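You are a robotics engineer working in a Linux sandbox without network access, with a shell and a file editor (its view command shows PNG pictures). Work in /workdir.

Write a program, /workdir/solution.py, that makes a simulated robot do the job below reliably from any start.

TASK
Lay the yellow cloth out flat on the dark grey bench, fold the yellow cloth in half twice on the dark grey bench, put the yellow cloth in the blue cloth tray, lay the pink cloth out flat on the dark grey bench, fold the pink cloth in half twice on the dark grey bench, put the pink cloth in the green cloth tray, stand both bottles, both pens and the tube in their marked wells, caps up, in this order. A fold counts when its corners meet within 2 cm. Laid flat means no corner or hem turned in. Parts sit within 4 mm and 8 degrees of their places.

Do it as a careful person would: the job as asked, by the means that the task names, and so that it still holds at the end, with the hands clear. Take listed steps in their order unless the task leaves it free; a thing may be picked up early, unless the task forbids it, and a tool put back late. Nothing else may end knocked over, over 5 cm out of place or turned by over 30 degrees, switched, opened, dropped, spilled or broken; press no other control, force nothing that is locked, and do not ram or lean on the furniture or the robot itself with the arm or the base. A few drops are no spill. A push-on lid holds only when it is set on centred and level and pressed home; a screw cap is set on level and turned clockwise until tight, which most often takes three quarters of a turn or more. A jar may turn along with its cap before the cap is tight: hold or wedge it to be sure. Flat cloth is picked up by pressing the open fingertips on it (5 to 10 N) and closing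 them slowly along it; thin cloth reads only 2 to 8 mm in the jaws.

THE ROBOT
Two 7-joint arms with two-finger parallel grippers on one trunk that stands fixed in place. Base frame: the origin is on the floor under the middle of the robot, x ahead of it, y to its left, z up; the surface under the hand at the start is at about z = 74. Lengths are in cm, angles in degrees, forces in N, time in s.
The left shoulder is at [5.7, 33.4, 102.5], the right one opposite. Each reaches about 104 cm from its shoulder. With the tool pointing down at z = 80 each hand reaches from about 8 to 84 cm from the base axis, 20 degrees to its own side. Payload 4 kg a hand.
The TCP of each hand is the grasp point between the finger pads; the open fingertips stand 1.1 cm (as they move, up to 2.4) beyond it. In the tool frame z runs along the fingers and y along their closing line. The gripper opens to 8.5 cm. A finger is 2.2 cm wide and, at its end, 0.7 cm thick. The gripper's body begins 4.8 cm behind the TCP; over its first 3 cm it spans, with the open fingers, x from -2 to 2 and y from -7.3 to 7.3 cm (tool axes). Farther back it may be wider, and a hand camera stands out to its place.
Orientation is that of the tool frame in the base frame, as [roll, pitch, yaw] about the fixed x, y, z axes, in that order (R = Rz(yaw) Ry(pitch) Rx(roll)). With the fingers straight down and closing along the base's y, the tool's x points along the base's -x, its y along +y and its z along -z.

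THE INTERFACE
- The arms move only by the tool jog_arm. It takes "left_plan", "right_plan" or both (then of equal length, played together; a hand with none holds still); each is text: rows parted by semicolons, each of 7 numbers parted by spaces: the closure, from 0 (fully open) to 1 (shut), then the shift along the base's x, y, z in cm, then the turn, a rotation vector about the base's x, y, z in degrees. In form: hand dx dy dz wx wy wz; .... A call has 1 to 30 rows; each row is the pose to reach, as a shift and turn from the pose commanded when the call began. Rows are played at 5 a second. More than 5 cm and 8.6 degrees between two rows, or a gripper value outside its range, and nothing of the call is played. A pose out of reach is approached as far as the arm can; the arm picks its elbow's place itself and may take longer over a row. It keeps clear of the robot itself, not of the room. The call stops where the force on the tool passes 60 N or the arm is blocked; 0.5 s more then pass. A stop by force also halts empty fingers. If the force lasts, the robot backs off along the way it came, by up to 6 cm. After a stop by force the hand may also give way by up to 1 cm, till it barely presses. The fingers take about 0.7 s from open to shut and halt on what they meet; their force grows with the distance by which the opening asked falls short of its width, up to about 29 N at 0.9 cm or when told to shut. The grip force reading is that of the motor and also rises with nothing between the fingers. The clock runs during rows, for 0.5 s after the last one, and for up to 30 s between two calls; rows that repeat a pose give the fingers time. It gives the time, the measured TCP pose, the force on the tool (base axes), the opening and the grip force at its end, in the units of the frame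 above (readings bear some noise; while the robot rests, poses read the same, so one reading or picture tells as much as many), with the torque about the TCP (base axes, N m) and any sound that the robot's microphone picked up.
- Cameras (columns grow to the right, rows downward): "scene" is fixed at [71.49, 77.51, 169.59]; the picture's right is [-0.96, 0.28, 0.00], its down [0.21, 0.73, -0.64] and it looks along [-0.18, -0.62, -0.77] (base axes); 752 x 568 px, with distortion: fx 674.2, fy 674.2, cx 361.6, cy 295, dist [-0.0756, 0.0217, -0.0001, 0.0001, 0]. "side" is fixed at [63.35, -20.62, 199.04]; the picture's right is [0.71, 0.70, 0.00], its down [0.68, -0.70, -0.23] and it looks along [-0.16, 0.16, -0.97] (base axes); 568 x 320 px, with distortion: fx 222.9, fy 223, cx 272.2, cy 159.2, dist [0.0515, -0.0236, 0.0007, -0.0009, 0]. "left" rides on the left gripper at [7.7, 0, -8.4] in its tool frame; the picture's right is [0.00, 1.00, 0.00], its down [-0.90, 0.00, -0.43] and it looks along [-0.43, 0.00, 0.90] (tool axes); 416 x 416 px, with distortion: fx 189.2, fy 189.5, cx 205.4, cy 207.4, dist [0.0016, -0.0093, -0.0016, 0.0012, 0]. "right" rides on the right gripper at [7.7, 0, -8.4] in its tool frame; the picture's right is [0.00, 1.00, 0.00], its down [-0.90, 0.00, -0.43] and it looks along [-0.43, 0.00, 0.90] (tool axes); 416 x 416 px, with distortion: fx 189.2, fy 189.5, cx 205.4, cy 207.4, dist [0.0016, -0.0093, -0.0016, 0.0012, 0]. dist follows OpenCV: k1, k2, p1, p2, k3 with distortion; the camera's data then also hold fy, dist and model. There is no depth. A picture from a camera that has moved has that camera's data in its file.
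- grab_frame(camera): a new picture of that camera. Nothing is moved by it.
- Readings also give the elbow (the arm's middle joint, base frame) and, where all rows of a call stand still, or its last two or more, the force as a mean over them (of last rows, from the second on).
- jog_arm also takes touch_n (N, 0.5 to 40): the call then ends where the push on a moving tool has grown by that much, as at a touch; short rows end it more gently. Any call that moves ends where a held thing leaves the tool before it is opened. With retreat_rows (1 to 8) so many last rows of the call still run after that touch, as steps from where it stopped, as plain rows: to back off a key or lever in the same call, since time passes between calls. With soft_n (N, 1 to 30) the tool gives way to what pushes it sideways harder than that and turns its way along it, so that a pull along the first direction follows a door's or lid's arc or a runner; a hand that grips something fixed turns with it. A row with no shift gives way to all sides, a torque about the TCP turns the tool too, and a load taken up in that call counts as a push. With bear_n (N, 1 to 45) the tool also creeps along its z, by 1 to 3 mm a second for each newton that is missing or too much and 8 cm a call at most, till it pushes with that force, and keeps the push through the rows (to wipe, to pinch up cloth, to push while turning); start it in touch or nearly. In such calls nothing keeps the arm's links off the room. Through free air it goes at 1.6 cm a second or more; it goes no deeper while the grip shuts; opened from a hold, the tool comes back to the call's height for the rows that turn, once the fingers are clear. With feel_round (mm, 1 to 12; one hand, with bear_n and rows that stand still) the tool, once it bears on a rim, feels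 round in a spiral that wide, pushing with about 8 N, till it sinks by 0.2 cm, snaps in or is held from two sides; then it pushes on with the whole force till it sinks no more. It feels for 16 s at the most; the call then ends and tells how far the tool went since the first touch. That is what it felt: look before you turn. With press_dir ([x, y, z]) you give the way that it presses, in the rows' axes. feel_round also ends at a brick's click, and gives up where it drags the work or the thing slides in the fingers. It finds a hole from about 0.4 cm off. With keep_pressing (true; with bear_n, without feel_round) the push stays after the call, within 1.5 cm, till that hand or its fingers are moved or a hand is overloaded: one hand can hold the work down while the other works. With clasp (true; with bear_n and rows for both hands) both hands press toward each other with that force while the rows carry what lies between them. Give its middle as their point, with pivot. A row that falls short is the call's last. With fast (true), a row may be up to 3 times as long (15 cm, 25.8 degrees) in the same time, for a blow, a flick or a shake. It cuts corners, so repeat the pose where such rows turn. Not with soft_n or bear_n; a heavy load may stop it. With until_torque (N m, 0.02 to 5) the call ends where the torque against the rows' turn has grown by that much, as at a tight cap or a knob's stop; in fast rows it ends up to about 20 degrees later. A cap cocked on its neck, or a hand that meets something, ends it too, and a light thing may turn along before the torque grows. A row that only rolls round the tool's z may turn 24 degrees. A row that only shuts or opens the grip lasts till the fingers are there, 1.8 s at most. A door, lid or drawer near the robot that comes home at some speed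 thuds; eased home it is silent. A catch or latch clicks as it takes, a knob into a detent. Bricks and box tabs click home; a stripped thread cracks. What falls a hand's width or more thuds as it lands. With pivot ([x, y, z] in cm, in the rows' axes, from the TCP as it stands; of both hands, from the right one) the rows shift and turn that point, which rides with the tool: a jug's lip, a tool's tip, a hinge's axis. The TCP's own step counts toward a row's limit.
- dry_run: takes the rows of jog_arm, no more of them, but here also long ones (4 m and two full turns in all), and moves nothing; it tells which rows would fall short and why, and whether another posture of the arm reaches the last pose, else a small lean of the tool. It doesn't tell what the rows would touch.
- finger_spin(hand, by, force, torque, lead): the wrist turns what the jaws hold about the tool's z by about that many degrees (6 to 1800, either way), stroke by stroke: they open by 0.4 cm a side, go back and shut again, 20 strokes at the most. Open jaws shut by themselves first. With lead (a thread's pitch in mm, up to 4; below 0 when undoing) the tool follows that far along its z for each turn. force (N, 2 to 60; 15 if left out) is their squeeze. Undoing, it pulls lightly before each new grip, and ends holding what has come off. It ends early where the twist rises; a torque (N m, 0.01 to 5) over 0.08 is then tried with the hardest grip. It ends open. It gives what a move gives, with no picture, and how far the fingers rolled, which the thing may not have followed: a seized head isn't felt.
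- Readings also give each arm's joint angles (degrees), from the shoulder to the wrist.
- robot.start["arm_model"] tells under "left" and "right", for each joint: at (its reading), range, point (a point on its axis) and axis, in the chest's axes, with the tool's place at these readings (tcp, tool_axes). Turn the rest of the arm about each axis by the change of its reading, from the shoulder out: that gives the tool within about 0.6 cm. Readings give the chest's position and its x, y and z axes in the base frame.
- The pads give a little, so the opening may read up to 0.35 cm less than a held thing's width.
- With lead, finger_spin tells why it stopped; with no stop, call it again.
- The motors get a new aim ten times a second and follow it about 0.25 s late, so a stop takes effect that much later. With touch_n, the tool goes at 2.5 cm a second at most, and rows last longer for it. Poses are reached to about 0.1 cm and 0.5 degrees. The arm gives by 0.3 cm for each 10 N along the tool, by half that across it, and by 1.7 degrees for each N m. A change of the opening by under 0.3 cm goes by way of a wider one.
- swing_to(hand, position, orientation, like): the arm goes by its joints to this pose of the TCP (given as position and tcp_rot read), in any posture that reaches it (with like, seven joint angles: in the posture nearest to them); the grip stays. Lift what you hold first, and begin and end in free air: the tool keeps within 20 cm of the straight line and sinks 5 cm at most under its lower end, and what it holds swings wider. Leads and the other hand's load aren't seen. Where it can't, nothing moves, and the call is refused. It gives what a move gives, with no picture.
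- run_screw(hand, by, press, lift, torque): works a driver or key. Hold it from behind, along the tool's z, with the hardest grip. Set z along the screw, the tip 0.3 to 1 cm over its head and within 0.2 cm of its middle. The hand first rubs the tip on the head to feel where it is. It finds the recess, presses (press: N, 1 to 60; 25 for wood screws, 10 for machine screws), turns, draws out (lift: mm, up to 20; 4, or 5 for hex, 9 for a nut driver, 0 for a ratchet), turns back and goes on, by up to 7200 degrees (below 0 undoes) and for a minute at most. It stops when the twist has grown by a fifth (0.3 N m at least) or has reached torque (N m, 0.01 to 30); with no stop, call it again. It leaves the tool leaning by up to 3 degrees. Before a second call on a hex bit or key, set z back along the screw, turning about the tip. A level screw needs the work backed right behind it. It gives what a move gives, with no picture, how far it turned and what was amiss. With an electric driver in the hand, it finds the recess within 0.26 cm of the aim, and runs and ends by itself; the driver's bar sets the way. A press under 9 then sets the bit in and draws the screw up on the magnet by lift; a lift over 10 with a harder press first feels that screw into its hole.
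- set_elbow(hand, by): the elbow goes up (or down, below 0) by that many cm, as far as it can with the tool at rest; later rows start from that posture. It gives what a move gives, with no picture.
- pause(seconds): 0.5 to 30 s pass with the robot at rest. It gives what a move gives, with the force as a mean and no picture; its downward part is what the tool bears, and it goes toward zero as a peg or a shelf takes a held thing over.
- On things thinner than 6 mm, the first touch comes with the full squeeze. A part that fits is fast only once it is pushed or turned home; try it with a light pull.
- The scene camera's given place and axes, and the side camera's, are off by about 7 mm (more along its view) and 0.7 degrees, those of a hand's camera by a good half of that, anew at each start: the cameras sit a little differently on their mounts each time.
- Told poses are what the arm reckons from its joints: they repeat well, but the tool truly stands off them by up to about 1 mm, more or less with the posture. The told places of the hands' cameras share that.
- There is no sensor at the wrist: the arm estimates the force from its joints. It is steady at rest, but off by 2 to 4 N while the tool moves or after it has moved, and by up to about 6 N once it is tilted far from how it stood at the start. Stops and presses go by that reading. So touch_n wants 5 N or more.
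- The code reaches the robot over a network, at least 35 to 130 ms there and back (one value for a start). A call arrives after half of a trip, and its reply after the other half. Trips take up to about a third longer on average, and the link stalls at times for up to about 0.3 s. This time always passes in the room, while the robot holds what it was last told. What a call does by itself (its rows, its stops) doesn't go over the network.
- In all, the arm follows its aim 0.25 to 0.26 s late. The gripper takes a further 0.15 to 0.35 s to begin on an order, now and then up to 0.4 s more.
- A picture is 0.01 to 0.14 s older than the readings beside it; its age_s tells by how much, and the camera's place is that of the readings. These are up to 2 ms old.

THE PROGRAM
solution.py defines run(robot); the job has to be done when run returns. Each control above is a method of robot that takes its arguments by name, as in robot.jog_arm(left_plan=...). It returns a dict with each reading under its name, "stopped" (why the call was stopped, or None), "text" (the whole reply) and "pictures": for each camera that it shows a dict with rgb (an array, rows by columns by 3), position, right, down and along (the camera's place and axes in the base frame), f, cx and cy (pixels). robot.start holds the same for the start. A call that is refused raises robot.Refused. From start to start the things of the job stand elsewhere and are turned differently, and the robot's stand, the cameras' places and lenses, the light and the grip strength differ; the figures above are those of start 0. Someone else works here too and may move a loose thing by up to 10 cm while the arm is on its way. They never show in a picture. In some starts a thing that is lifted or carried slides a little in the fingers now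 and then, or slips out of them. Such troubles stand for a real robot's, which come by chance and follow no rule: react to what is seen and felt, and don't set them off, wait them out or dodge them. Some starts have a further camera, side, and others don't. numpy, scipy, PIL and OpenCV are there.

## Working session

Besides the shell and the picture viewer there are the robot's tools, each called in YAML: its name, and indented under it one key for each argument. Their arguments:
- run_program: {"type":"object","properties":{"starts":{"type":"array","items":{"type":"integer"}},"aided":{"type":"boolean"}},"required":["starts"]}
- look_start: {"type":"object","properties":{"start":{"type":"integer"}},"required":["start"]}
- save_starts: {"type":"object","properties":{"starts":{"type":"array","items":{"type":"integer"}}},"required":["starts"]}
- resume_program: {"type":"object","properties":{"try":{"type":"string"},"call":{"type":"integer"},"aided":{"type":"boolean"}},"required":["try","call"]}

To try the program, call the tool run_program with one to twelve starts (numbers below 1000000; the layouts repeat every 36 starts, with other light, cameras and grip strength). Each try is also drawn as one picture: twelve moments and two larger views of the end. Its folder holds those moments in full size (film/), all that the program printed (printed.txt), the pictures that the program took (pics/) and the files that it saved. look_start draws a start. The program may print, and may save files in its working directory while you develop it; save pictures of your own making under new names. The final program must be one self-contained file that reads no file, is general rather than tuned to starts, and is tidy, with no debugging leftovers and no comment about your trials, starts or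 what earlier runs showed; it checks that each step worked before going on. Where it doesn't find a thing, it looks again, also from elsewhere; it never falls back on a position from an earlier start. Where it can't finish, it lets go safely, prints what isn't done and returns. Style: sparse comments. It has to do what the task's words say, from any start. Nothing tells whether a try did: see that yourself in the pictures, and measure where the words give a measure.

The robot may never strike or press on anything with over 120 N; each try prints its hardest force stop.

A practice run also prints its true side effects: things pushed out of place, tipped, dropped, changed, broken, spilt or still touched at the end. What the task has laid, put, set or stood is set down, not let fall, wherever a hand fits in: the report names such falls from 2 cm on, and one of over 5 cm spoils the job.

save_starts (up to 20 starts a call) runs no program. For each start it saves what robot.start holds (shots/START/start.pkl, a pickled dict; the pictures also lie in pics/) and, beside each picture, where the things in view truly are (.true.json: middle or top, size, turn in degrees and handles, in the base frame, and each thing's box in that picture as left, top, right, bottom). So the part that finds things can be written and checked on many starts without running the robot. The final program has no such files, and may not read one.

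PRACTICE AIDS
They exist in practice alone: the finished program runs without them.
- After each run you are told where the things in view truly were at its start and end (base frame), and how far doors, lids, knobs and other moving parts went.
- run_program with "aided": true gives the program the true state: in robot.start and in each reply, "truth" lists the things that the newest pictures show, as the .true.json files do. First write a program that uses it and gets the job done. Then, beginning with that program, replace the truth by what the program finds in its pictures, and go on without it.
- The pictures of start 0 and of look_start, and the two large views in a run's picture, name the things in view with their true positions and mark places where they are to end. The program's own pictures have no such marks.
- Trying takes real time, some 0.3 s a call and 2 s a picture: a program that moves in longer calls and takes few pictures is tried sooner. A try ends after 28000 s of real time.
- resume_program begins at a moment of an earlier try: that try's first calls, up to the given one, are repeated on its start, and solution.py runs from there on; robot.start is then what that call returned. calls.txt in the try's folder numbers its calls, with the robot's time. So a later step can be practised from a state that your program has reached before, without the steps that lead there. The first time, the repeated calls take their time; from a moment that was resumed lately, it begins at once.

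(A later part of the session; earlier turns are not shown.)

```bash
cd /workdir; grep -h -B1 "^SHORT" runs/053_start{13,17,21,24,3,35,4,7}/log.txt | grep -v "^--" | cut -c1-330 | sed 's/F[-0-9,]* w[0-9./]*//g' | head -70
```

```text
#103 jog_ 5s t=242.7 l 35.5 -1.1 101.5 y181 l16,0  r 52.5 -0.8 98.9 y-179 l-11,3    
SHORT ['left hand out of reach, approached as far as the arm can: row 16 (row 16: the arm would meet the other arm; short by 2.6 cm and 0.0 degrees)'] [([27.5, 20.0, -41.8, 95.9, 30.9, 65.8, -80.0], [18.79, 27.1, 142.2]), ([40.4, 44.8, 25.6, 53.2, -24.7, 94.2, -19.5], [29.1, -14.11, 132.08])]
#73 jog_ 4s t=164.5 l 25.4 10.9 86.1 y90 l-1,-23  r 26.8 -36.2 86.9 y-90 l0,24    
SHORT ['right hand out of reach, approached as far as the arm can: row 7 (row 7: joint 1, 7 at its end (1 is at the shoulder); short by 1.1 cm and 1.0 degrees)'] [([-12.0, 19.9, -46.6, 142.1, -26.5, 13.8, 83.9], [19.39, 36.59, 142.19]), ([-175.4, -25.4, -119.9, 135.3, -40.2, 61.5, 175.9], [24.3, -30.0, 140.3])]
#74 jog_ 4s t=167.1 l 25.3 12.9 88.8 y90 l-1,-23  r 26.3 -39.8 90.7 y-90 l-0,25    
SHORT ['right hand out of reach, approached as far as the arm can: row 6 (row 6: joint 1, 7 at its end (1 is at the shoulder); short by 2.2 cm and 0.0 degrees)'] [([-20.4, 12.0, -47.0, 140.6, -31.3, 25.5, 92.3], [13.54, 36.6, 143.73]), ([-175.5, -24.4, -111.9, 128.3, -33.9, 71.4, 175.6], [23.8, -30.2, 140.49])]
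#268 jog_ 4s t=619.3 l 36.0 -10.3 107.1 y178 l16,0  r 55.5 -10.7 107.0 y-180 l-14,0    
SHORT ['left hand out of reach, approached as far as the arm can: row 14 (row 14: the arm would meet the other arm; short by 0.4 cm and 2.0 degrees)'] [([67.3, 24.1, 6.6, 73.1, 11.4, 75.6, -61.5], [13.23, 17.31, 140.79]), ([25.4, 45.7, 14.9, 35.0, -15.6, 113.3, -18.0], [33.61, -20.5, 131.7])]
#283 jog_ 3s t=654.8 l 28.3 -16.6 80.9 y179 l16,27  r 39.7 -16.9 81.4 y-181 l-16,28    
SHORT ['left hand out of reach, approached as far as the arm can: row 2 (row 2: the arm would meet the other arm; short by 0.5 cm and 0.0 degrees)'] [([80.9, 62.5, 8.6, 55.4, 14.4, 85.7, -78.6], [12.51, -3.8, 121.8]), ([2.7, 39.5, 1.1, 111.6, -38.2, 52.4, 27.5], [32.8, -32.3, 134.89])]
#284 jog_ 1s t=655.5 l 28.3 -16.6 80.9 y179 l16,27  r 39.7 -16.9 81.4 y-181 l-16,28    
SHORT ['left hand out of reach, approached as far as the arm can: row 1 (row 1: the arm would meet the other arm; short by 0.5 cm and 0.0 degrees)'] [([80.9, 62.6, 8.6, 55.4, 14.4, 85.7, -78.6], [12.51, -3.8, 121.8]), ([2.8, 39.5, 1.1, 111.6, -38.1, 52.5, 27.4], [32.79, -32.21, 134.91])]
#285 jog_ 1s t=656.3 l 28.3 -16.6 80.9 y179 l16,27  r 39.7 -16.9 81.4 y-181 l-16,28    
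SHORT ['left hand out of reach, approached as far as the arm can: row 1 (row 1: the arm would meet the other arm; short by 0.5 cm and 0.0 degrees)'] [([80.9, 62.6, 8.6, 55.4, 14.4, 85.7, -78.6], [12.51, -3.8, 121.8]), ([2.8, 39.5, 1.1, 111.6, -38.1, 52.4, 27.4], [32.79, -32.21, 134.91])]
#286 jog_ 1s t=657.1 l 28.2 -16.6 81.1 y179 l16,27  r 40.4 -16.9 85.7 y-181 l-16,28    
SHORT ['left hand out of reach, approached as far as the arm can: row 1 (row 1: the arm would meet the other arm; short by 4.1 cm and 1.0 degrees)'] [([81.0, 62.4, 8.6, 55.4, 14.4, 85.8, -78.6], [12.4, -3.8, 121.9]), ([3.5, 34.6, 2.2, 109.1, -35.5, 58.6, 22.6], [29.9, -32.11, 137.1])]
#287 jog_ 2s t=658.5 l 28.0 -16.5 81.9 y179 l16,27  r 41.3 -17.0 89.2 y-181 l-16,28    
SHORT ['left hand out of reach, approached as far as the arm can: row 1 (row 1: the arm would meet the other arm; short by 3.6 cm and 1.0 degrees)'] [([81.1, 61.5, 8.5, 55.8, 14.3, 86.2, -78.6], [12.31, -3.5, 122.5]), ([3.9, 31.7, 2.9, 105.3, -33.3, 64.4, 18.6], [28.09, -32.0, 138.31])]
#288 jog_ 1s t=659.2 l 28.0 -16.6 82.4 y179 l16,27    
SHORT ['left hand out of reach, approached as far as the arm can: row 1 (row 1: the arm would meet the other arm; short by 3.5 cm and 0.0 degrees)'] [([81.1, 61.1, 8.6, 55.6, 14.4, 86.8, -78.4], [12.19, -3.29, 122.78])]
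#387 jog_ 5s t=879.6 l 28.2 -16.9 83.5 y179 l16,28  r 39.9 -16.9 85.3 y-181 l-16,29    
SHORT ['left hand out of reach, approached as far as the arm can: row 4 (row 4: the arm would meet the other arm; short by 1.7 cm and 0.0 degrees)'] [([83.4, 61.5, 15.4, 53.4, 9.0, 88.7, -74.5], [10.79, -3.69, 122.4]), ([-10.0, 36.2, -17.1, 109.9, -25.2, 51.9, 12.8], [30.21, -37.81, 136.6])]
#388 jog_ 1s t=880.6 l 28.1 -16.8 83.5 y179 l16,28  r 39.9 -16.8 85.2 y-181 l-16,29    
SHORT ['left hand out of reach, approached as far as the arm can: row 2 (row 2: the arm would meet the other arm; short by 1.7 cm and 0.0 degrees)'] [([83.5, 61.5, 15.4, 53.5, 9.0, 88.7, -74.6], [10.79, -3.69, 122.4]), ([-10.0, 36.4, -17.1, 109.8, -25.2, 51.9, 12.9], [30.3, -37.9, 136.5])]
#389 jog_ 1s t=881.7 l 28.1 -16.8 83.5 y179 l16,28  r 39.9 -16.9 85.2 y-181 l-16,29    
SHORT ['left hand out of reach, approached as far as the arm can: row 2 (row 2: the arm would meet the other arm; short by 1.7 cm and 0.0 degrees)'] [([83.4, 61.5, 15.4, 53.5, 9.0, 88.6, -74.5], [10.79, -3.69, 122.4]), ([-10.1, 36.4, -17.1, 109.9, -25.2, 51.9, 12.9], [30.3, -37.9, 136.5])]
#390 jog_ 3s t=884.9 l 27.8 -16.8 85.5 y179 l16,27  r 40.5 -16.9 88.8 y-180 l-16,29    
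SHORT ['left hand out of reach, approached as far as the arm can: row 1 (row 1: the arm would meet the other arm; short by 2.0 cm and 0.0 degrees)'] [([60.5, 68.3, -52.7, 52.6, 59.9, 106.6, -99.5], [25.82, -0.51, 118.49]), ([-9.9, 32.9, -16.9, 106.5, -24.3, 58.4, 10.1], [28.3, -37.38, 137.92])]
#391 jog_ 3s t=886.6 l 27.7 -16.8 85.8 y179 l16,27  r 41.7 -16.9 92.5 y-180 l-16,28    
SHORT ['left hand out of reach, approached as far as the arm can: row 1 (row 1: the arm would meet the other arm; short by 4.2 cm and 1.0 degrees)'] [([60.6, 68.0, -52.6, 52.5, 59.7, 106.8, -99.5], [25.71, -0.52, 118.7]), ([-9.7, 30.2, -16.7, 102.1, -23.8, 64.7, 7.2], [26.59, -37.11, 138.88])]
#392 jog_ 1s t=887.3 l 27.7 -16.8 86.2 y179 l16,27    
SHORT ['left hand out of reach, approached as far as the arm can: row 1 (row 1: the arm would meet the other arm; short by 3.7 cm and 0.0 degrees)'] [([60.7, 67.7, -52.6, 52.4, 59.5, 107.0, -99.2], [25.7, -0.4, 118.9])]
#323 jog_ 8s t=753.2 l 42.1 -7.7 107.0 y163 l13,-0  r 58.4 -13.5 107.0 y-166 l-4,4    
SHORT ['left hand out of reach, approached as far as the arm can: row 12 (row 12: the arm would meet the other arm; short by 0.8 cm and 4.0 degrees)'] [([20.7, 47.0, -81.3, 67.3, 60.1, 98.6, -68.9], [34.7, 23.29, 131.61]), ([29.7, 39.5, 30.6, 48.4, -23.6, 99.7, 6.1], [29.78, -20.2, 134.7])]
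#324 jog_ 3s t=755.8 l 37.6 -9.0 107.0 y174 l15,0  r 62.0 -10.7 107.0 y-180 l-1,6    
SHORT ['left hand out of reach, approached as far as the arm can: row 5 (row 5: the arm would meet the other arm; short by 1.8 cm and 6.0 degrees)'] [([24.6, 43.5, -78.7, 71.9, 57.6, 96.5, -86.7], [32.4, 22.09, 133.4]), ([21.3, 42.8, 8.2, 39.3, -11.7, 97.7, -17.0], [32.87, -23.09, 133.3])]
#339 jog_ 7s t=752.7 l 38.7 -5.4 106.9 y176 l15,0  r 57.9 -6.0 107.0 y-180 l-5,6    
SHORT ['left hand out of reach, approached as far as the arm can: row 14 (row 14: the arm would meet the other arm; short by 0.8 cm and 4.0 degrees)'] [([30.7, 25.7, -42.3, 78.0, 31.9, 78.5, -70.9], [21.69, 24.51, 140.62]), ([30.9, 43.3, 22.5, 39.7, -22.6, 102.3, -17.5], [31.21, -18.61, 132.87])]
#353 jog_ 1s t=781.1 l 42.1 -12.3 92.6 y178 l16,27  r 62.8 -12.3 93.8 y-181 l-8,30    
SHORT ['left hand out of reach, approached as far as the arm can: row 2 (row 2: the arm would meet the other arm; short by 1.5 cm and 0.0 degrees)'] [([62.3, 56.1, -7.3, 47.2, 31.3, 96.6, -67.2], [22.7, 2.4, 126.01]), ([9.0, 48.5, 9.8, 60.6, -38.4, 81.9, 5.8], [37.31, -28.6, 130.3])]
#354 jog_ 3s t=783.2 l 41.8 -12.3 93.2 y178 l16,27  r 64.3 -12.3 97.2 y-181 l-6,31    
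SHORT ['left hand out of reach, approached as far as the arm can: row 1 (row 1: the arm would meet the other arm; short by 3.3 cm and 0.0 degrees)'] [([62.5, 55.8, -7.2, 46.9, 31.2, 97.3, -67.0], [22.49, 2.39, 126.19]), ([2.3, 47.5, -4.5, 56.5, -28.9, 80.4, -0.9], [37.01, -32.31, 130.9])]
#355 jog_ 1s t=784.3 l 41.9 -12.3 96.7 y178 l17,26    
SHORT ['left hand out of reach, approached as far as the arm can: row 1 (row 1: the arm would meet the other arm; short by 1.0 cm and 0.0 degrees)'] [([62.7, 53.9, -7.0, 44.0, 31.1, 100.7, -65.0], [22.11, 3.11, 127.31])]
#174 jog_ 6s t=433.2 l 38.6 -5.5 106.2 y180 l16,0  r 57.4 -5.4 103.0 y-180 l-7,4    
SHORT ['left hand out of reach, approached as far as the arm can: row 15 (row 15: the arm would meet the other arm; short by 3.2 cm and 0.0 degrees)'] [([33.9, 24.4, -37.0, 79.9, 30.2, 75.7, -74.2], [20.5, 24.0, 140.9]), ([33.2, 44.8, 24.4, 44.7, -23.2, 98.7, -17.2], [31.3, -17.2, 132.09])]
#175 jog_ 3s t=435.9 l 39.0 -5.5 97.6 y180 l16,0  r 56.5 -5.5 93.5 y-180 l-12,2    
SHORT ['left hand out of reach, approached as far as the arm can: row 6 (row 6: the arm would meet the other arm; short by 3.1 cm and 0.0 degrees)'] [([49.0, 25.0, -12.3, 90.7, 22.3, 58.6, -70.5], [18.01, 20.1, 140.71]), ([32.3, 49.4, 19.2, 53.1, -20.4, 90.1, -16.2], [33.41, -16.3, 129.7])]
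#110 jog_ 5s t=275.6 l 37.5 -1.8 100.6 y179 l17,28  r 55.0 -1.9 103.1 y-180 l-15,28    
SHORT ['left hand out of reach, approached as far as the arm can: row 4 (row 4: the arm would meet the other arm; short by 2.5 cm and 0.0 degrees)'] [([100.5, 63.0, 95.4, 74.9, -32.7, 94.9, -16.5], [0.31, -4.41, 120.98]), ([21.2, 42.0, 11.2, 56.4, -38.2, 92.1, -10.4], [32.59, -23.3, 133.6])]
#123 jog_ 14s t=319.1 l 38.3 -0.6 90.7 y180 l16,-0  r 50.1 -0.6 91.0 y-180 l-16,-0    
SHORT ['left hand out of reach, approached as far as the arm can: row 5 (row 5: the arm would meet the other arm; short by 0.4 cm and 0.0 degrees)'] [([73.9, 25.2, 26.8, 107.2, 1.8, 39.5, -52.1], [11.59, 15.71, 140.4]), ([45.8, 51.1, 33.0, 59.4, -30.0, 91.0, -16.4], [29.39, -9.8, 128.58])]
#130 jog_ 2s t=331.2 l 41.3 -6.8 93.5 y180 l16,28  r 59.5 -6.9 95.1 y-180 l-12,29    
SHORT ['left hand out of reach, approached as far as the arm can: row 2 (row 2: the arm would meet the other arm; short by 1.9 cm and 0.0 degrees)'] [([76.3, 49.6, 28.6, 63.5, 7.9, 85.0, -56.1], [14.21, 1.8, 129.49]), ([21.0, 48.0, 23.8, 61.7, -47.3, 87.6, 5.6], [35.6, -22.29, 130.38])]
#131 jog_ 3s t=333.7 l 41.2 -6.8 93.7 y180 l16,28  r 61.0 -6.9 98.1 y-180 l-11,30    
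SHORT ['left hand out of reach, approached as far as the arm can: row 1 (row 1: the arm would meet the other arm; short by 3.4 cm and 0.0 degrees)'] [([76.5, 49.3, 28.6, 63.6, 8.0, 85.2, -56.2], [14.1, 1.9, 129.7]), ([7.9, 47.0, -4.5, 56.0, -28.7, 83.1, -6.1], [36.49, -29.3, 131.21])]
#262 jog_ 4s t=628.7 l 35.8 -1.0 100.2 y182 l16,1  r 52.5 -0.5 99.0 y-178 l-11,3    
SHORT ['left hand out of reach, approached as far as the arm can: row 16 (row 16: the arm would meet the other arm; short by 1.1 cm and 0.0 degrees)'] [([34.6, 19.2, -31.2, 97.2, 27.6, 62.3, -77.8], [17.48, 25.9, 142.3]), ([39.9, 45.4, 23.8, 51.5, -23.6, 95.0, -19.7], [29.5, -14.1, 131.8])]
#276 jog_ 2s t=657.9 l 33.3 -6.8 101.5 y179 l16,27  r 51.0 -6.9 103.0 y-181 l-16,29    
SHORT ['left hand out of reach, approached as far as the arm can: row 4 (row 4: the arm would meet the other arm; short by 1.6 cm and 0.0 degrees)'] [([59.7, 41.0, -22.3, 63.9, 35.3, 102.1, -79.0], [20.3, 9.59, 134.39]), ([19.8, 34.6, 14.1, 70.7, -38.0, 89.4, -3.0], [28.81, -25.4, 136.98])]
#277 jog_ 2s t=659.7 l 32.6 -6.8 102.0 y179 l16,27  r 54.0 -6.9 104.9 y-181 l-15,29    
SHORT ['left hand out of reach, approached as far as the arm can: row 1 (row 1: the arm would meet the other arm; short by 3.2 cm and 0.0 degrees)'] [([60.3, 40.6, -22.4, 63.8, 35.0, 102.9, -79.4], [19.99, 9.7, 134.6]), ([13.5, 38.1, 4.4, 60.4, -33.5, 92.8, -8.8], [31.4, -27.51, 135.61])]
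#206 jog_ 3s t=473.5 l 30.9 -11.2 94.2 y180 l16,28  r 49.4 -11.3 95.2 y-181 l-16,28    
SHORT ['left hand out of reach, approached as far as the arm can: row 2 (row 2: the arm would meet the other arm; short by 1.1 cm and 0.0 degrees)'] [([51.6, 60.0, -60.2, 60.2, 60.1, 112.9, -99.2], [29.1, 5.21, 124.01]), ([2.8, 36.0, -8.3, 83.6, -26.7, 73.8, -0.1], [30.71, -32.3, 136.61])]
#207 jog_ 1s t=474.9 l 30.9 -11.3 94.2 y180 l16,28  r 51.0 -11.3 98.2 y-181 l-15,28    
SHORT ['left hand out of reach, approached as far as the arm can: row 1 (row 1: the arm would meet the other arm; short by 3.5 cm and 0.0 degrees)'] [([51.7, 60.1, -60.1, 60.1, 60.0, 113.0, -99.1], [29.11, 5.1, 123.91]), ([3.0, 35.9, -8.0, 77.7, -26.2, 79.0, -2.7], [30.61, -32.32, 136.59])]
#248 jog_ 7s t=563.7 l 36.8 3.0 94.2 y112 l6,-15  r 34.6 -14.9 96.9 y-159 l37,14    
SHORT ['right hand out of reach, approached as far as the arm can: row 6 (row 6: joint 4 at its end (1 is at the shoulder); short by 3.4 cm and 0.0 degrees)'] [([13.3, 17.0, -31.2, 113.0, 2.8, 37.2, 23.9], [17.81, 30.8, 142.81]), ([-42.2, -26.2, -59.0, 144.8, -72.9, 22.3, 61.9], [-8.7, -20.78, 140.0])]
#249 jog_ 8s t=566.5 l 40.7 2.9 90.4 y112 l6,-15  r 37.4 -14.8 94.5 y-159 l37,14    
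SHORT ['right hand out of reach, approached as far as the arm can: row 2 (row 2: joint 4 at its end (1 is at the shoulder); short by 1.9 cm and 0.0 degrees)'] [([13.6, 24.4, -28.5, 111.2, 6.2, 32.4, 25.0], [22.8, 29.61, 140.92]), ([-60.6, -11.6, -86.7, 144.8, -119.5, 6.3, 108.2], [0.48, -25.59, 143.6])]
```

```bash
cd /workdir && ls && wc -l src/* && cat dev/build.py && cat src/10_core.py
```

```text
dev
pics
runs
shots
solution.py
src
src_038
src_039
start0
v
  300 src/10_core.py
  169 src/20_view.py
  144 src/30_shape.py
  618 src/40_cloth.py
  194 src/50_find.py
  275 src/60_kit.py
  201 src/80_job.py
 1901 total
import sys,glob,re
# build.py [final] [extra files...] -> solution.py
args=sys.argv[1:]
final='final' in args
extra=[a for a in args if a!='final']
txt=''.join(open(f).read() for f in sorted(glob.glob('/workdir/src/*.py')))
for f in extra: txt+='\n'+open(f).read()
if final:
    txt=''.join(l for l in txt.splitlines(True) if not l.rstrip().endswith('#D'))
    txt=re.sub(r'\n{4,}','\n\n\n',txt).rstrip()+'\n'
compile(txt,'solution.py','exec')
open('/workdir/solution.py','w').write(txt)
"""Flattens and folds two cloths, lays them in their trays and stands the cleaning kit in its block."""
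import itertools
import math
from collections import namedtuple
from functools import cached_property, partial

import cv2
import numpy as np
from scipy.optimize import least_squares, minimize
from scipy.spatial.transform import Rotation
import time, pickle  #D
T0, LIMIT = time.time(), 58  #D
LOG = open("log.txt", "w", buffering=1)  #D
def log(*a): print(*[np.round(x, 2).tolist() if isinstance(x, (np.ndarray, float)) else x for x in a], file=LOG)  #D

BENCH = 74.0
HANDS = ("left", "right")
SIDE = {"left": 1, "right": -1}
OTHER = {"left": "right", "right": "left"}
SHOULDER = {"left": np.array([5.7, 33.4, 102.5]), "right": np.array([5.7, -33.4, 102.5])}
UPPER_ARM, FOREARM, WRIST = 42.08, 31.45, 30.95
NEAR, REACH = 25.5, 70.5
JAW = 8.5
UP = np.array([0.0, 0.0, 1.0])


class Trouble(Exception):
    """A step that could not be done."""


def unit(v):
    v = np.asarray(v, float)
    return v / max(np.linalg.norm(v), 1e-9)


def norm(v):
    return float(np.linalg.norm(v))


def heading(angle):
    return np.array([math.cos(math.radians(angle)), math.sin(math.radians(angle))])


def bearing(v):
    return math.degrees(math.atan2(v[1], v[0]))


def across(v):
    return np.array([-v[1], v[0]])


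def at(xy, z):
    return np.array([xy[0], xy[1], z], float)


def wrap(angle, near=0.0, period=360.0):
    return (angle - near + period / 2) % period - period / 2 + near


def closure(width):
    return float(np.clip(1 - width / JAW, 0, 1))


# ---------------------------------------------------------------- motion

class Pose(namedtuple("Pose", "p yaw lean grip")):
    """TCP place; yaw 0 has the camera toward the robot; lean is where the fingers point, in degrees from down."""

    @property
    def axes(self):
        tilt = Rotation.from_rotvec([self.lean[1], -self.lean[0], 0], degrees=True)
        return (tilt * Rotation.from_euler("z", self.yaw, degrees=True)).as_matrix() @ np.diag([-1.0, 1.0, -1.0])

    @property
    def wrist(self):
        return self.p - WRIST * self.axes[:, 2]

    def spheres(self):
        """Rough shape of the hand and wrist: middles and radii."""
        half = JAW * (1 - self.grip) / 2
        finger = [(0.55, half + 0.4, 1.2, 0.75), (-0.55, half + 0.4, 1.2, 0.75), (0, half + 0.7, -0.8, 1.2),
                  (0, half + 1.3, -3.4, 1.6), (0, 2.8 + half * 0.55, -6.8, 2.2)]
        shape = np.array([(x, side * y, z, r) for x, y, z, r in finger for side in (1, -1)] + [
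            (0, 0, -10.5, 4.2), (7.7, 0, -9.7, 2.8), (5, 0, -14, 2), (-4.5, 0, -15, 2.6), (0, 0, -17, 4.8),
            (0, 0, -23, 6.3), (0, 0, -30, 7)])
        return np.column_stack([self.p + shape[:, :3] @ self.axes.T, shape[:, 3]])

    def but(self, **changes):
        return self._replace(**{k: np.array(v, float) if k in ("p", "lean") else v for k, v in changes.items()})

    def shifted(self, by):
        return self.but(p=self.p + by)

    def close_to(self, other):
        return norm(self.p - other.p) < 1 and norm(self.axes - other.axes) < 0.15

    def toward(self, other, part):
        return Pose(*(a + part * (b - a) for a, b in zip(self, other)))


def pose(p, yaw, lean=(0, 0), grip=0.0):
    return Pose(np.array(p, float), float(yaw), np.array(lean, float), grip)


def pose_from(hand, p, axes, grip):
    z = axes[:, 2]
    lean = unit(z[:2]) * math.degrees(math.acos(np.clip(-z[2], -1, 1)))
    upright = Rotation.from_rotvec([-lean[1], lean[0], 0], degrees=True).apply(axes[:, 0])
    return pose(p, wrap(bearing(-upright), 146 * SIDE[hand]), lean, grip)


def gap(first, second):
    """Least distance between two sets of spheres."""
    if not len(first) or not len(second):
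        return math.inf
    return float((np.linalg.norm(first[:, None, :3] - second[:, :3], axis=-1) - first[:, 3:] - second[:, 3]).min())


def forearm(hand, q):
    """Spheres along the forearm, with the elbow as high as it goes."""
    line = q.wrist - SHOULDER[hand]
    along = unit(line)
    part = min((UPPER_ARM ** 2 - FOREARM ** 2 + line @ line) / (2 * norm(line)), UPPER_ARM)
    elbow = SHOULDER[hand] + part * along + math.sqrt(UPPER_ARM ** 2 - part ** 2) * unit(UP - along[2] * along)
    return np.column_stack([np.linspace(elbow, q.wrist, 12), np.full(12, 4.5)])


def clearances(poses):
    """The room between the two hands, and between the two forearms."""
    return gap(*(poses[h].spheres() for h in HANDS)), gap(*(forearm(h, poses[h]) for h in HANDS))


def in_reach(hand, q):
    return NEAR <= norm(q.wrist - SHOULDER[hand]) <= REACH


def reaching(hand, q):
    """The pose, leaned away from the shoulder or toward it as far as its place needs."""
    out = unit((q.p - SHOULDER[hand])[:2]) * (-1 if norm(q.wrist - SHOULDER[hand]) < NEAR else 1)
    for extra in range(0, 60, 2):
        leaned = q.but(lean=q.lean + extra * out)
        if in_reach(hand, leaned):
            break
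    return leaned


def overlooking(hand, xy, height, yaw):
    """The hand above a place or, if that is too far, nearer the shoulder and pointing at it."""
    out = unit(xy - SHOULDER[hand][:2])
    for lean in range(0, 60, 2):
        q = pose(at(xy - height * math.tan(math.radians(lean)) * out, BENCH + height), yaw, lean * out)
        if norm(q.wrist - SHOULDER[hand]) <= REACH:
            break
    return q


def resting(hand):
    return pose([38, 36 * SIDE[hand], BENCH + 30], 150 * SIDE[hand])


class Rig:
    """The two arms and their cameras."""

    def __init__(self, robot):
        self.robot = robot
        self.now = dict(robot.start)
        self.grip = {h: closure(self.width(h)) for h in HANDS}
        self.mount = {h: np.zeros(6) for h in HANDS}
        self.grey = dict.fromkeys(HANDS)
        self.truth = robot.start.get("truth")  #D
        self.calls = 0  #D

    def width(self, hand):
        return self.now[hand + "_gripper_width"]

    def force(self, hand):
        return np.array(self.now[hand + "_force"], float)

    def pose(self, hand):
        axes = Rotation.from_euler("xyz", self.now[hand + "_tcp_rot"], degrees=True).as_matrix()
        return pose_from(hand, self.now[hand + "_position"], axes, self.grip[hand])

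    def call(self, control, **arguments):
        t0 = time.time()  #D
        if t0 - T0 > LIMIT * 60: raise self.robot.Refused("time")  #D
        self.calls += 1  #D
        reply = getattr(self.robot, control)(**arguments)
        self.now.update(reply)
        self.truth = reply.get("truth") or self.truth  #D
        if control != "dry_run": log("#%d" % self.calls, control[:4], "%.0fs t=%.1f" % (time.time() - t0, self.now["clock"]), *[" ".join([h[0], *("%.1f" % v for v in self.pose(h).p), "y%.0f" % self.pose(h).yaw, "l%.0f,%.0f" % tuple(self.pose(h).lean), "F%.0f,%.0f,%.0f" % tuple(self.force(h)), "w%.2f/%.0f" % (self.width(h), self.now[h + "_grip_force"])]) for h in HANDS if h + "_plan" in arguments or h == arguments.get("hand")], arguments.get("camera", ""), {k: v for k, v in arguments.items() if k not in ("left_plan", "right_plan", "camera")} or "", (reply.get("stopped") or "")[:200])  #D
        return reply

    def look(self, hand):
        picture = self.call("grab_frame", camera=hand)["pictures"][hand]
        return View(picture, hand, self.mount[hand], self.grey[hand])

    def plan_text(self, hand, poses):
        start = self.pose(hand)
        turns = Rotation.from_matrix([q.axes @ start.axes.T for q in poses]).as_rotvec(degrees=True)
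        return "; ".join(" ".join("%.3f" % v for v in (q.grip, *(q.p - start.p), *turn)) for q, turn in zip(poses, turns))

    def play(self, rows, **options):
        """Runs each hand's poses as rows; tells why they were stopped, if they were."""
        for first in range(0, max(map(len, rows.values())), 30):
            part = {h: poses[first:first + 30] for h, poses in rows.items()}
            plans = {h + "_plan": self.plan_text(h, poses) for h, poses in part.items()}
            self.grip.update({h: poses[-1].grip for h, poses in part.items()})
            reply = self.call("jog_arm", **plans, **options)
            if reply["stopped"]:
                return reply["stopped"]
            if "out of reach" in reply["text"]: log("SHORT", [l[:200] for l in reply["text"].split("\n") if "out of reach" in l], [(self.now[h + "_joint angles"], self.now[h + "_elbow"]) for h in part])  #D
            if "out of reach" in reply["text"] and not all(self.pose(h).close_to(poses[-1]) for h, poses in part.items()):
                return "a pose is out of reach"
        return None

    def rows_for(self, ways, step, turn_step=7.8):
        ways = {h: w if isinstance(w, list) else [w] for h, w in ways.items()}
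        rows = {h: [] for h in ways}
        last = {h: self.pose(h) for h in ways}
        for i in range(max(map(len, ways.values()))):
            goal = {h: w[min(i, len(w) - 1)] for h, w in ways.items()}
            count = 1
            for h, q in goal.items():
                turn = abs(q.yaw - last[h].yaw) + 0.3 * norm(q.lean - last[h].lean), norm(q.lean - last[h].lean)
                count = max(count, math.ceil(norm(q.p - last[h].p) / step), math.ceil(math.hypot(*turn) / turn_step))
            for h, q in goal.items():
                rows[h] += [last[h].toward(q, (j + 1) / count) for j in range(count)]
            last = goal
        return rows

    def can_follow(self, hand, way):
        rows = self.rows_for({hand: way}, 40, 40)[hand]
        try:
            reply = self.call("dry_run", **{hand + "_plan": self.plan_text(hand, rows)})
        except self.robot.Refused as refusal:
            log("dry refused", str(refusal)[:150])  #D
            return False
        if any("fall short" in key for key in reply): log("dry", len(rows), reply["text"][:170])  #D
        return not any("fall short" in key for key in reply)

    def move(self, ways, step=4.5, hold=0, **options):
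        """Takes each hand through its waypoints, the hands in step with each other."""
        return self.play({h: r + r[-1:] * hold for h, r in self.rows_for(ways, step).items()}, **options)

    def withdraw(self, ways, step=2.5):
        """A move away from what was held, taken up again where it ends because that has left the fingers."""
        rows = self.rows_for(ways, step)
        hand = next(iter(rows))
        for _ in range(3):
            if not self.play(rows):
                return
            done = int(np.argmin([norm(q.p - self.pose(hand).p) for q in rows[hand]]))
            rows = {h: poses[done:] for h, poses in rows.items()}

    def settle(self, hand):
        """Swings the arm into the posture with the elbow up and the wrist in the middle of its range."""
        here = self.pose(hand)
        if here.p[2] < BENCH + 25:
            self.move({hand: reaching(hand, here.but(p=at(here.p, BENCH + 28)))})
        q = pose([42, 26 * SIDE[hand], BENCH + 32], 90 * SIDE[hand])
        orientation = Rotation.from_matrix(q.axes).as_euler("xyz", degrees=True)
        self.call("swing_to", hand=hand, position=q.p.tolist(), orientation=orientation.tolist(), like=[-20, 22, -45, 88, 15, 80, 56])

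    def travel(self, goals):
        """Goes through free air, round the other hand if it is in the way."""
        for h in goals:
            if abs(self.now[h + "_joint angles"][6] + SIDE[h] * self.pose(h).yaw - 146) > 150:
                self.settle(h)
        here = {h: self.pose(h) for h in HANDS}

        def route(spread, rise):
            ways = {}
            for h, goal in goals.items():
                z = max(here[h].p[2], goal.p[2], BENCH + rise)
                wide = [q.but(p=at(q.p[:2] + spread * unit((q.p - other.p)[:2]), z))
                        for q, other in ((here[h], here[OTHER[h]]), (goal, goals.get(OTHER[h], here[OTHER[h]])))]
                ways[h] = [reaching(h, q) for q in wide] + [goal] if spread else [goal]
            return ways

        def clearance(ways):
            rows = self.rows_for(ways, 4.5)
            count = len(next(iter(rows.values())))
            return min(min(clearances({h: rows[h][i] if h in rows else here[h] for h in HANDS})) for i in range(count))

        routes = [route(spread, rise) for spread, rise in ((0, 0), (4, 0), (9, 0), (15, 0), (15, 30))]
        ways = next((r for r in routes if clearance(r) > 0.5), None) or max(routes, key=clearance)
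        for attempt in range(4):
            stopped = self.move(ways)
            if not stopped:
                return
            for h in HANDS if attempt == 1 else ():
                self.settle(h)
            here = {h: self.pose(h) for h in HANDS}
            ways = route(6 + 6 * (attempt % 2), 20) if attempt != 1 else route(0, 0)
        raise Trouble(f"an arm could not get to its place: {stopped}")

    def thing(self, name):  #D
        tr = self.truth.get("things", self.truth) if isinstance(self.truth, dict) else self.truth  #D
        return next((t for t in tr or [] if t["name"] == name and "centre" in t), None)  #D
```

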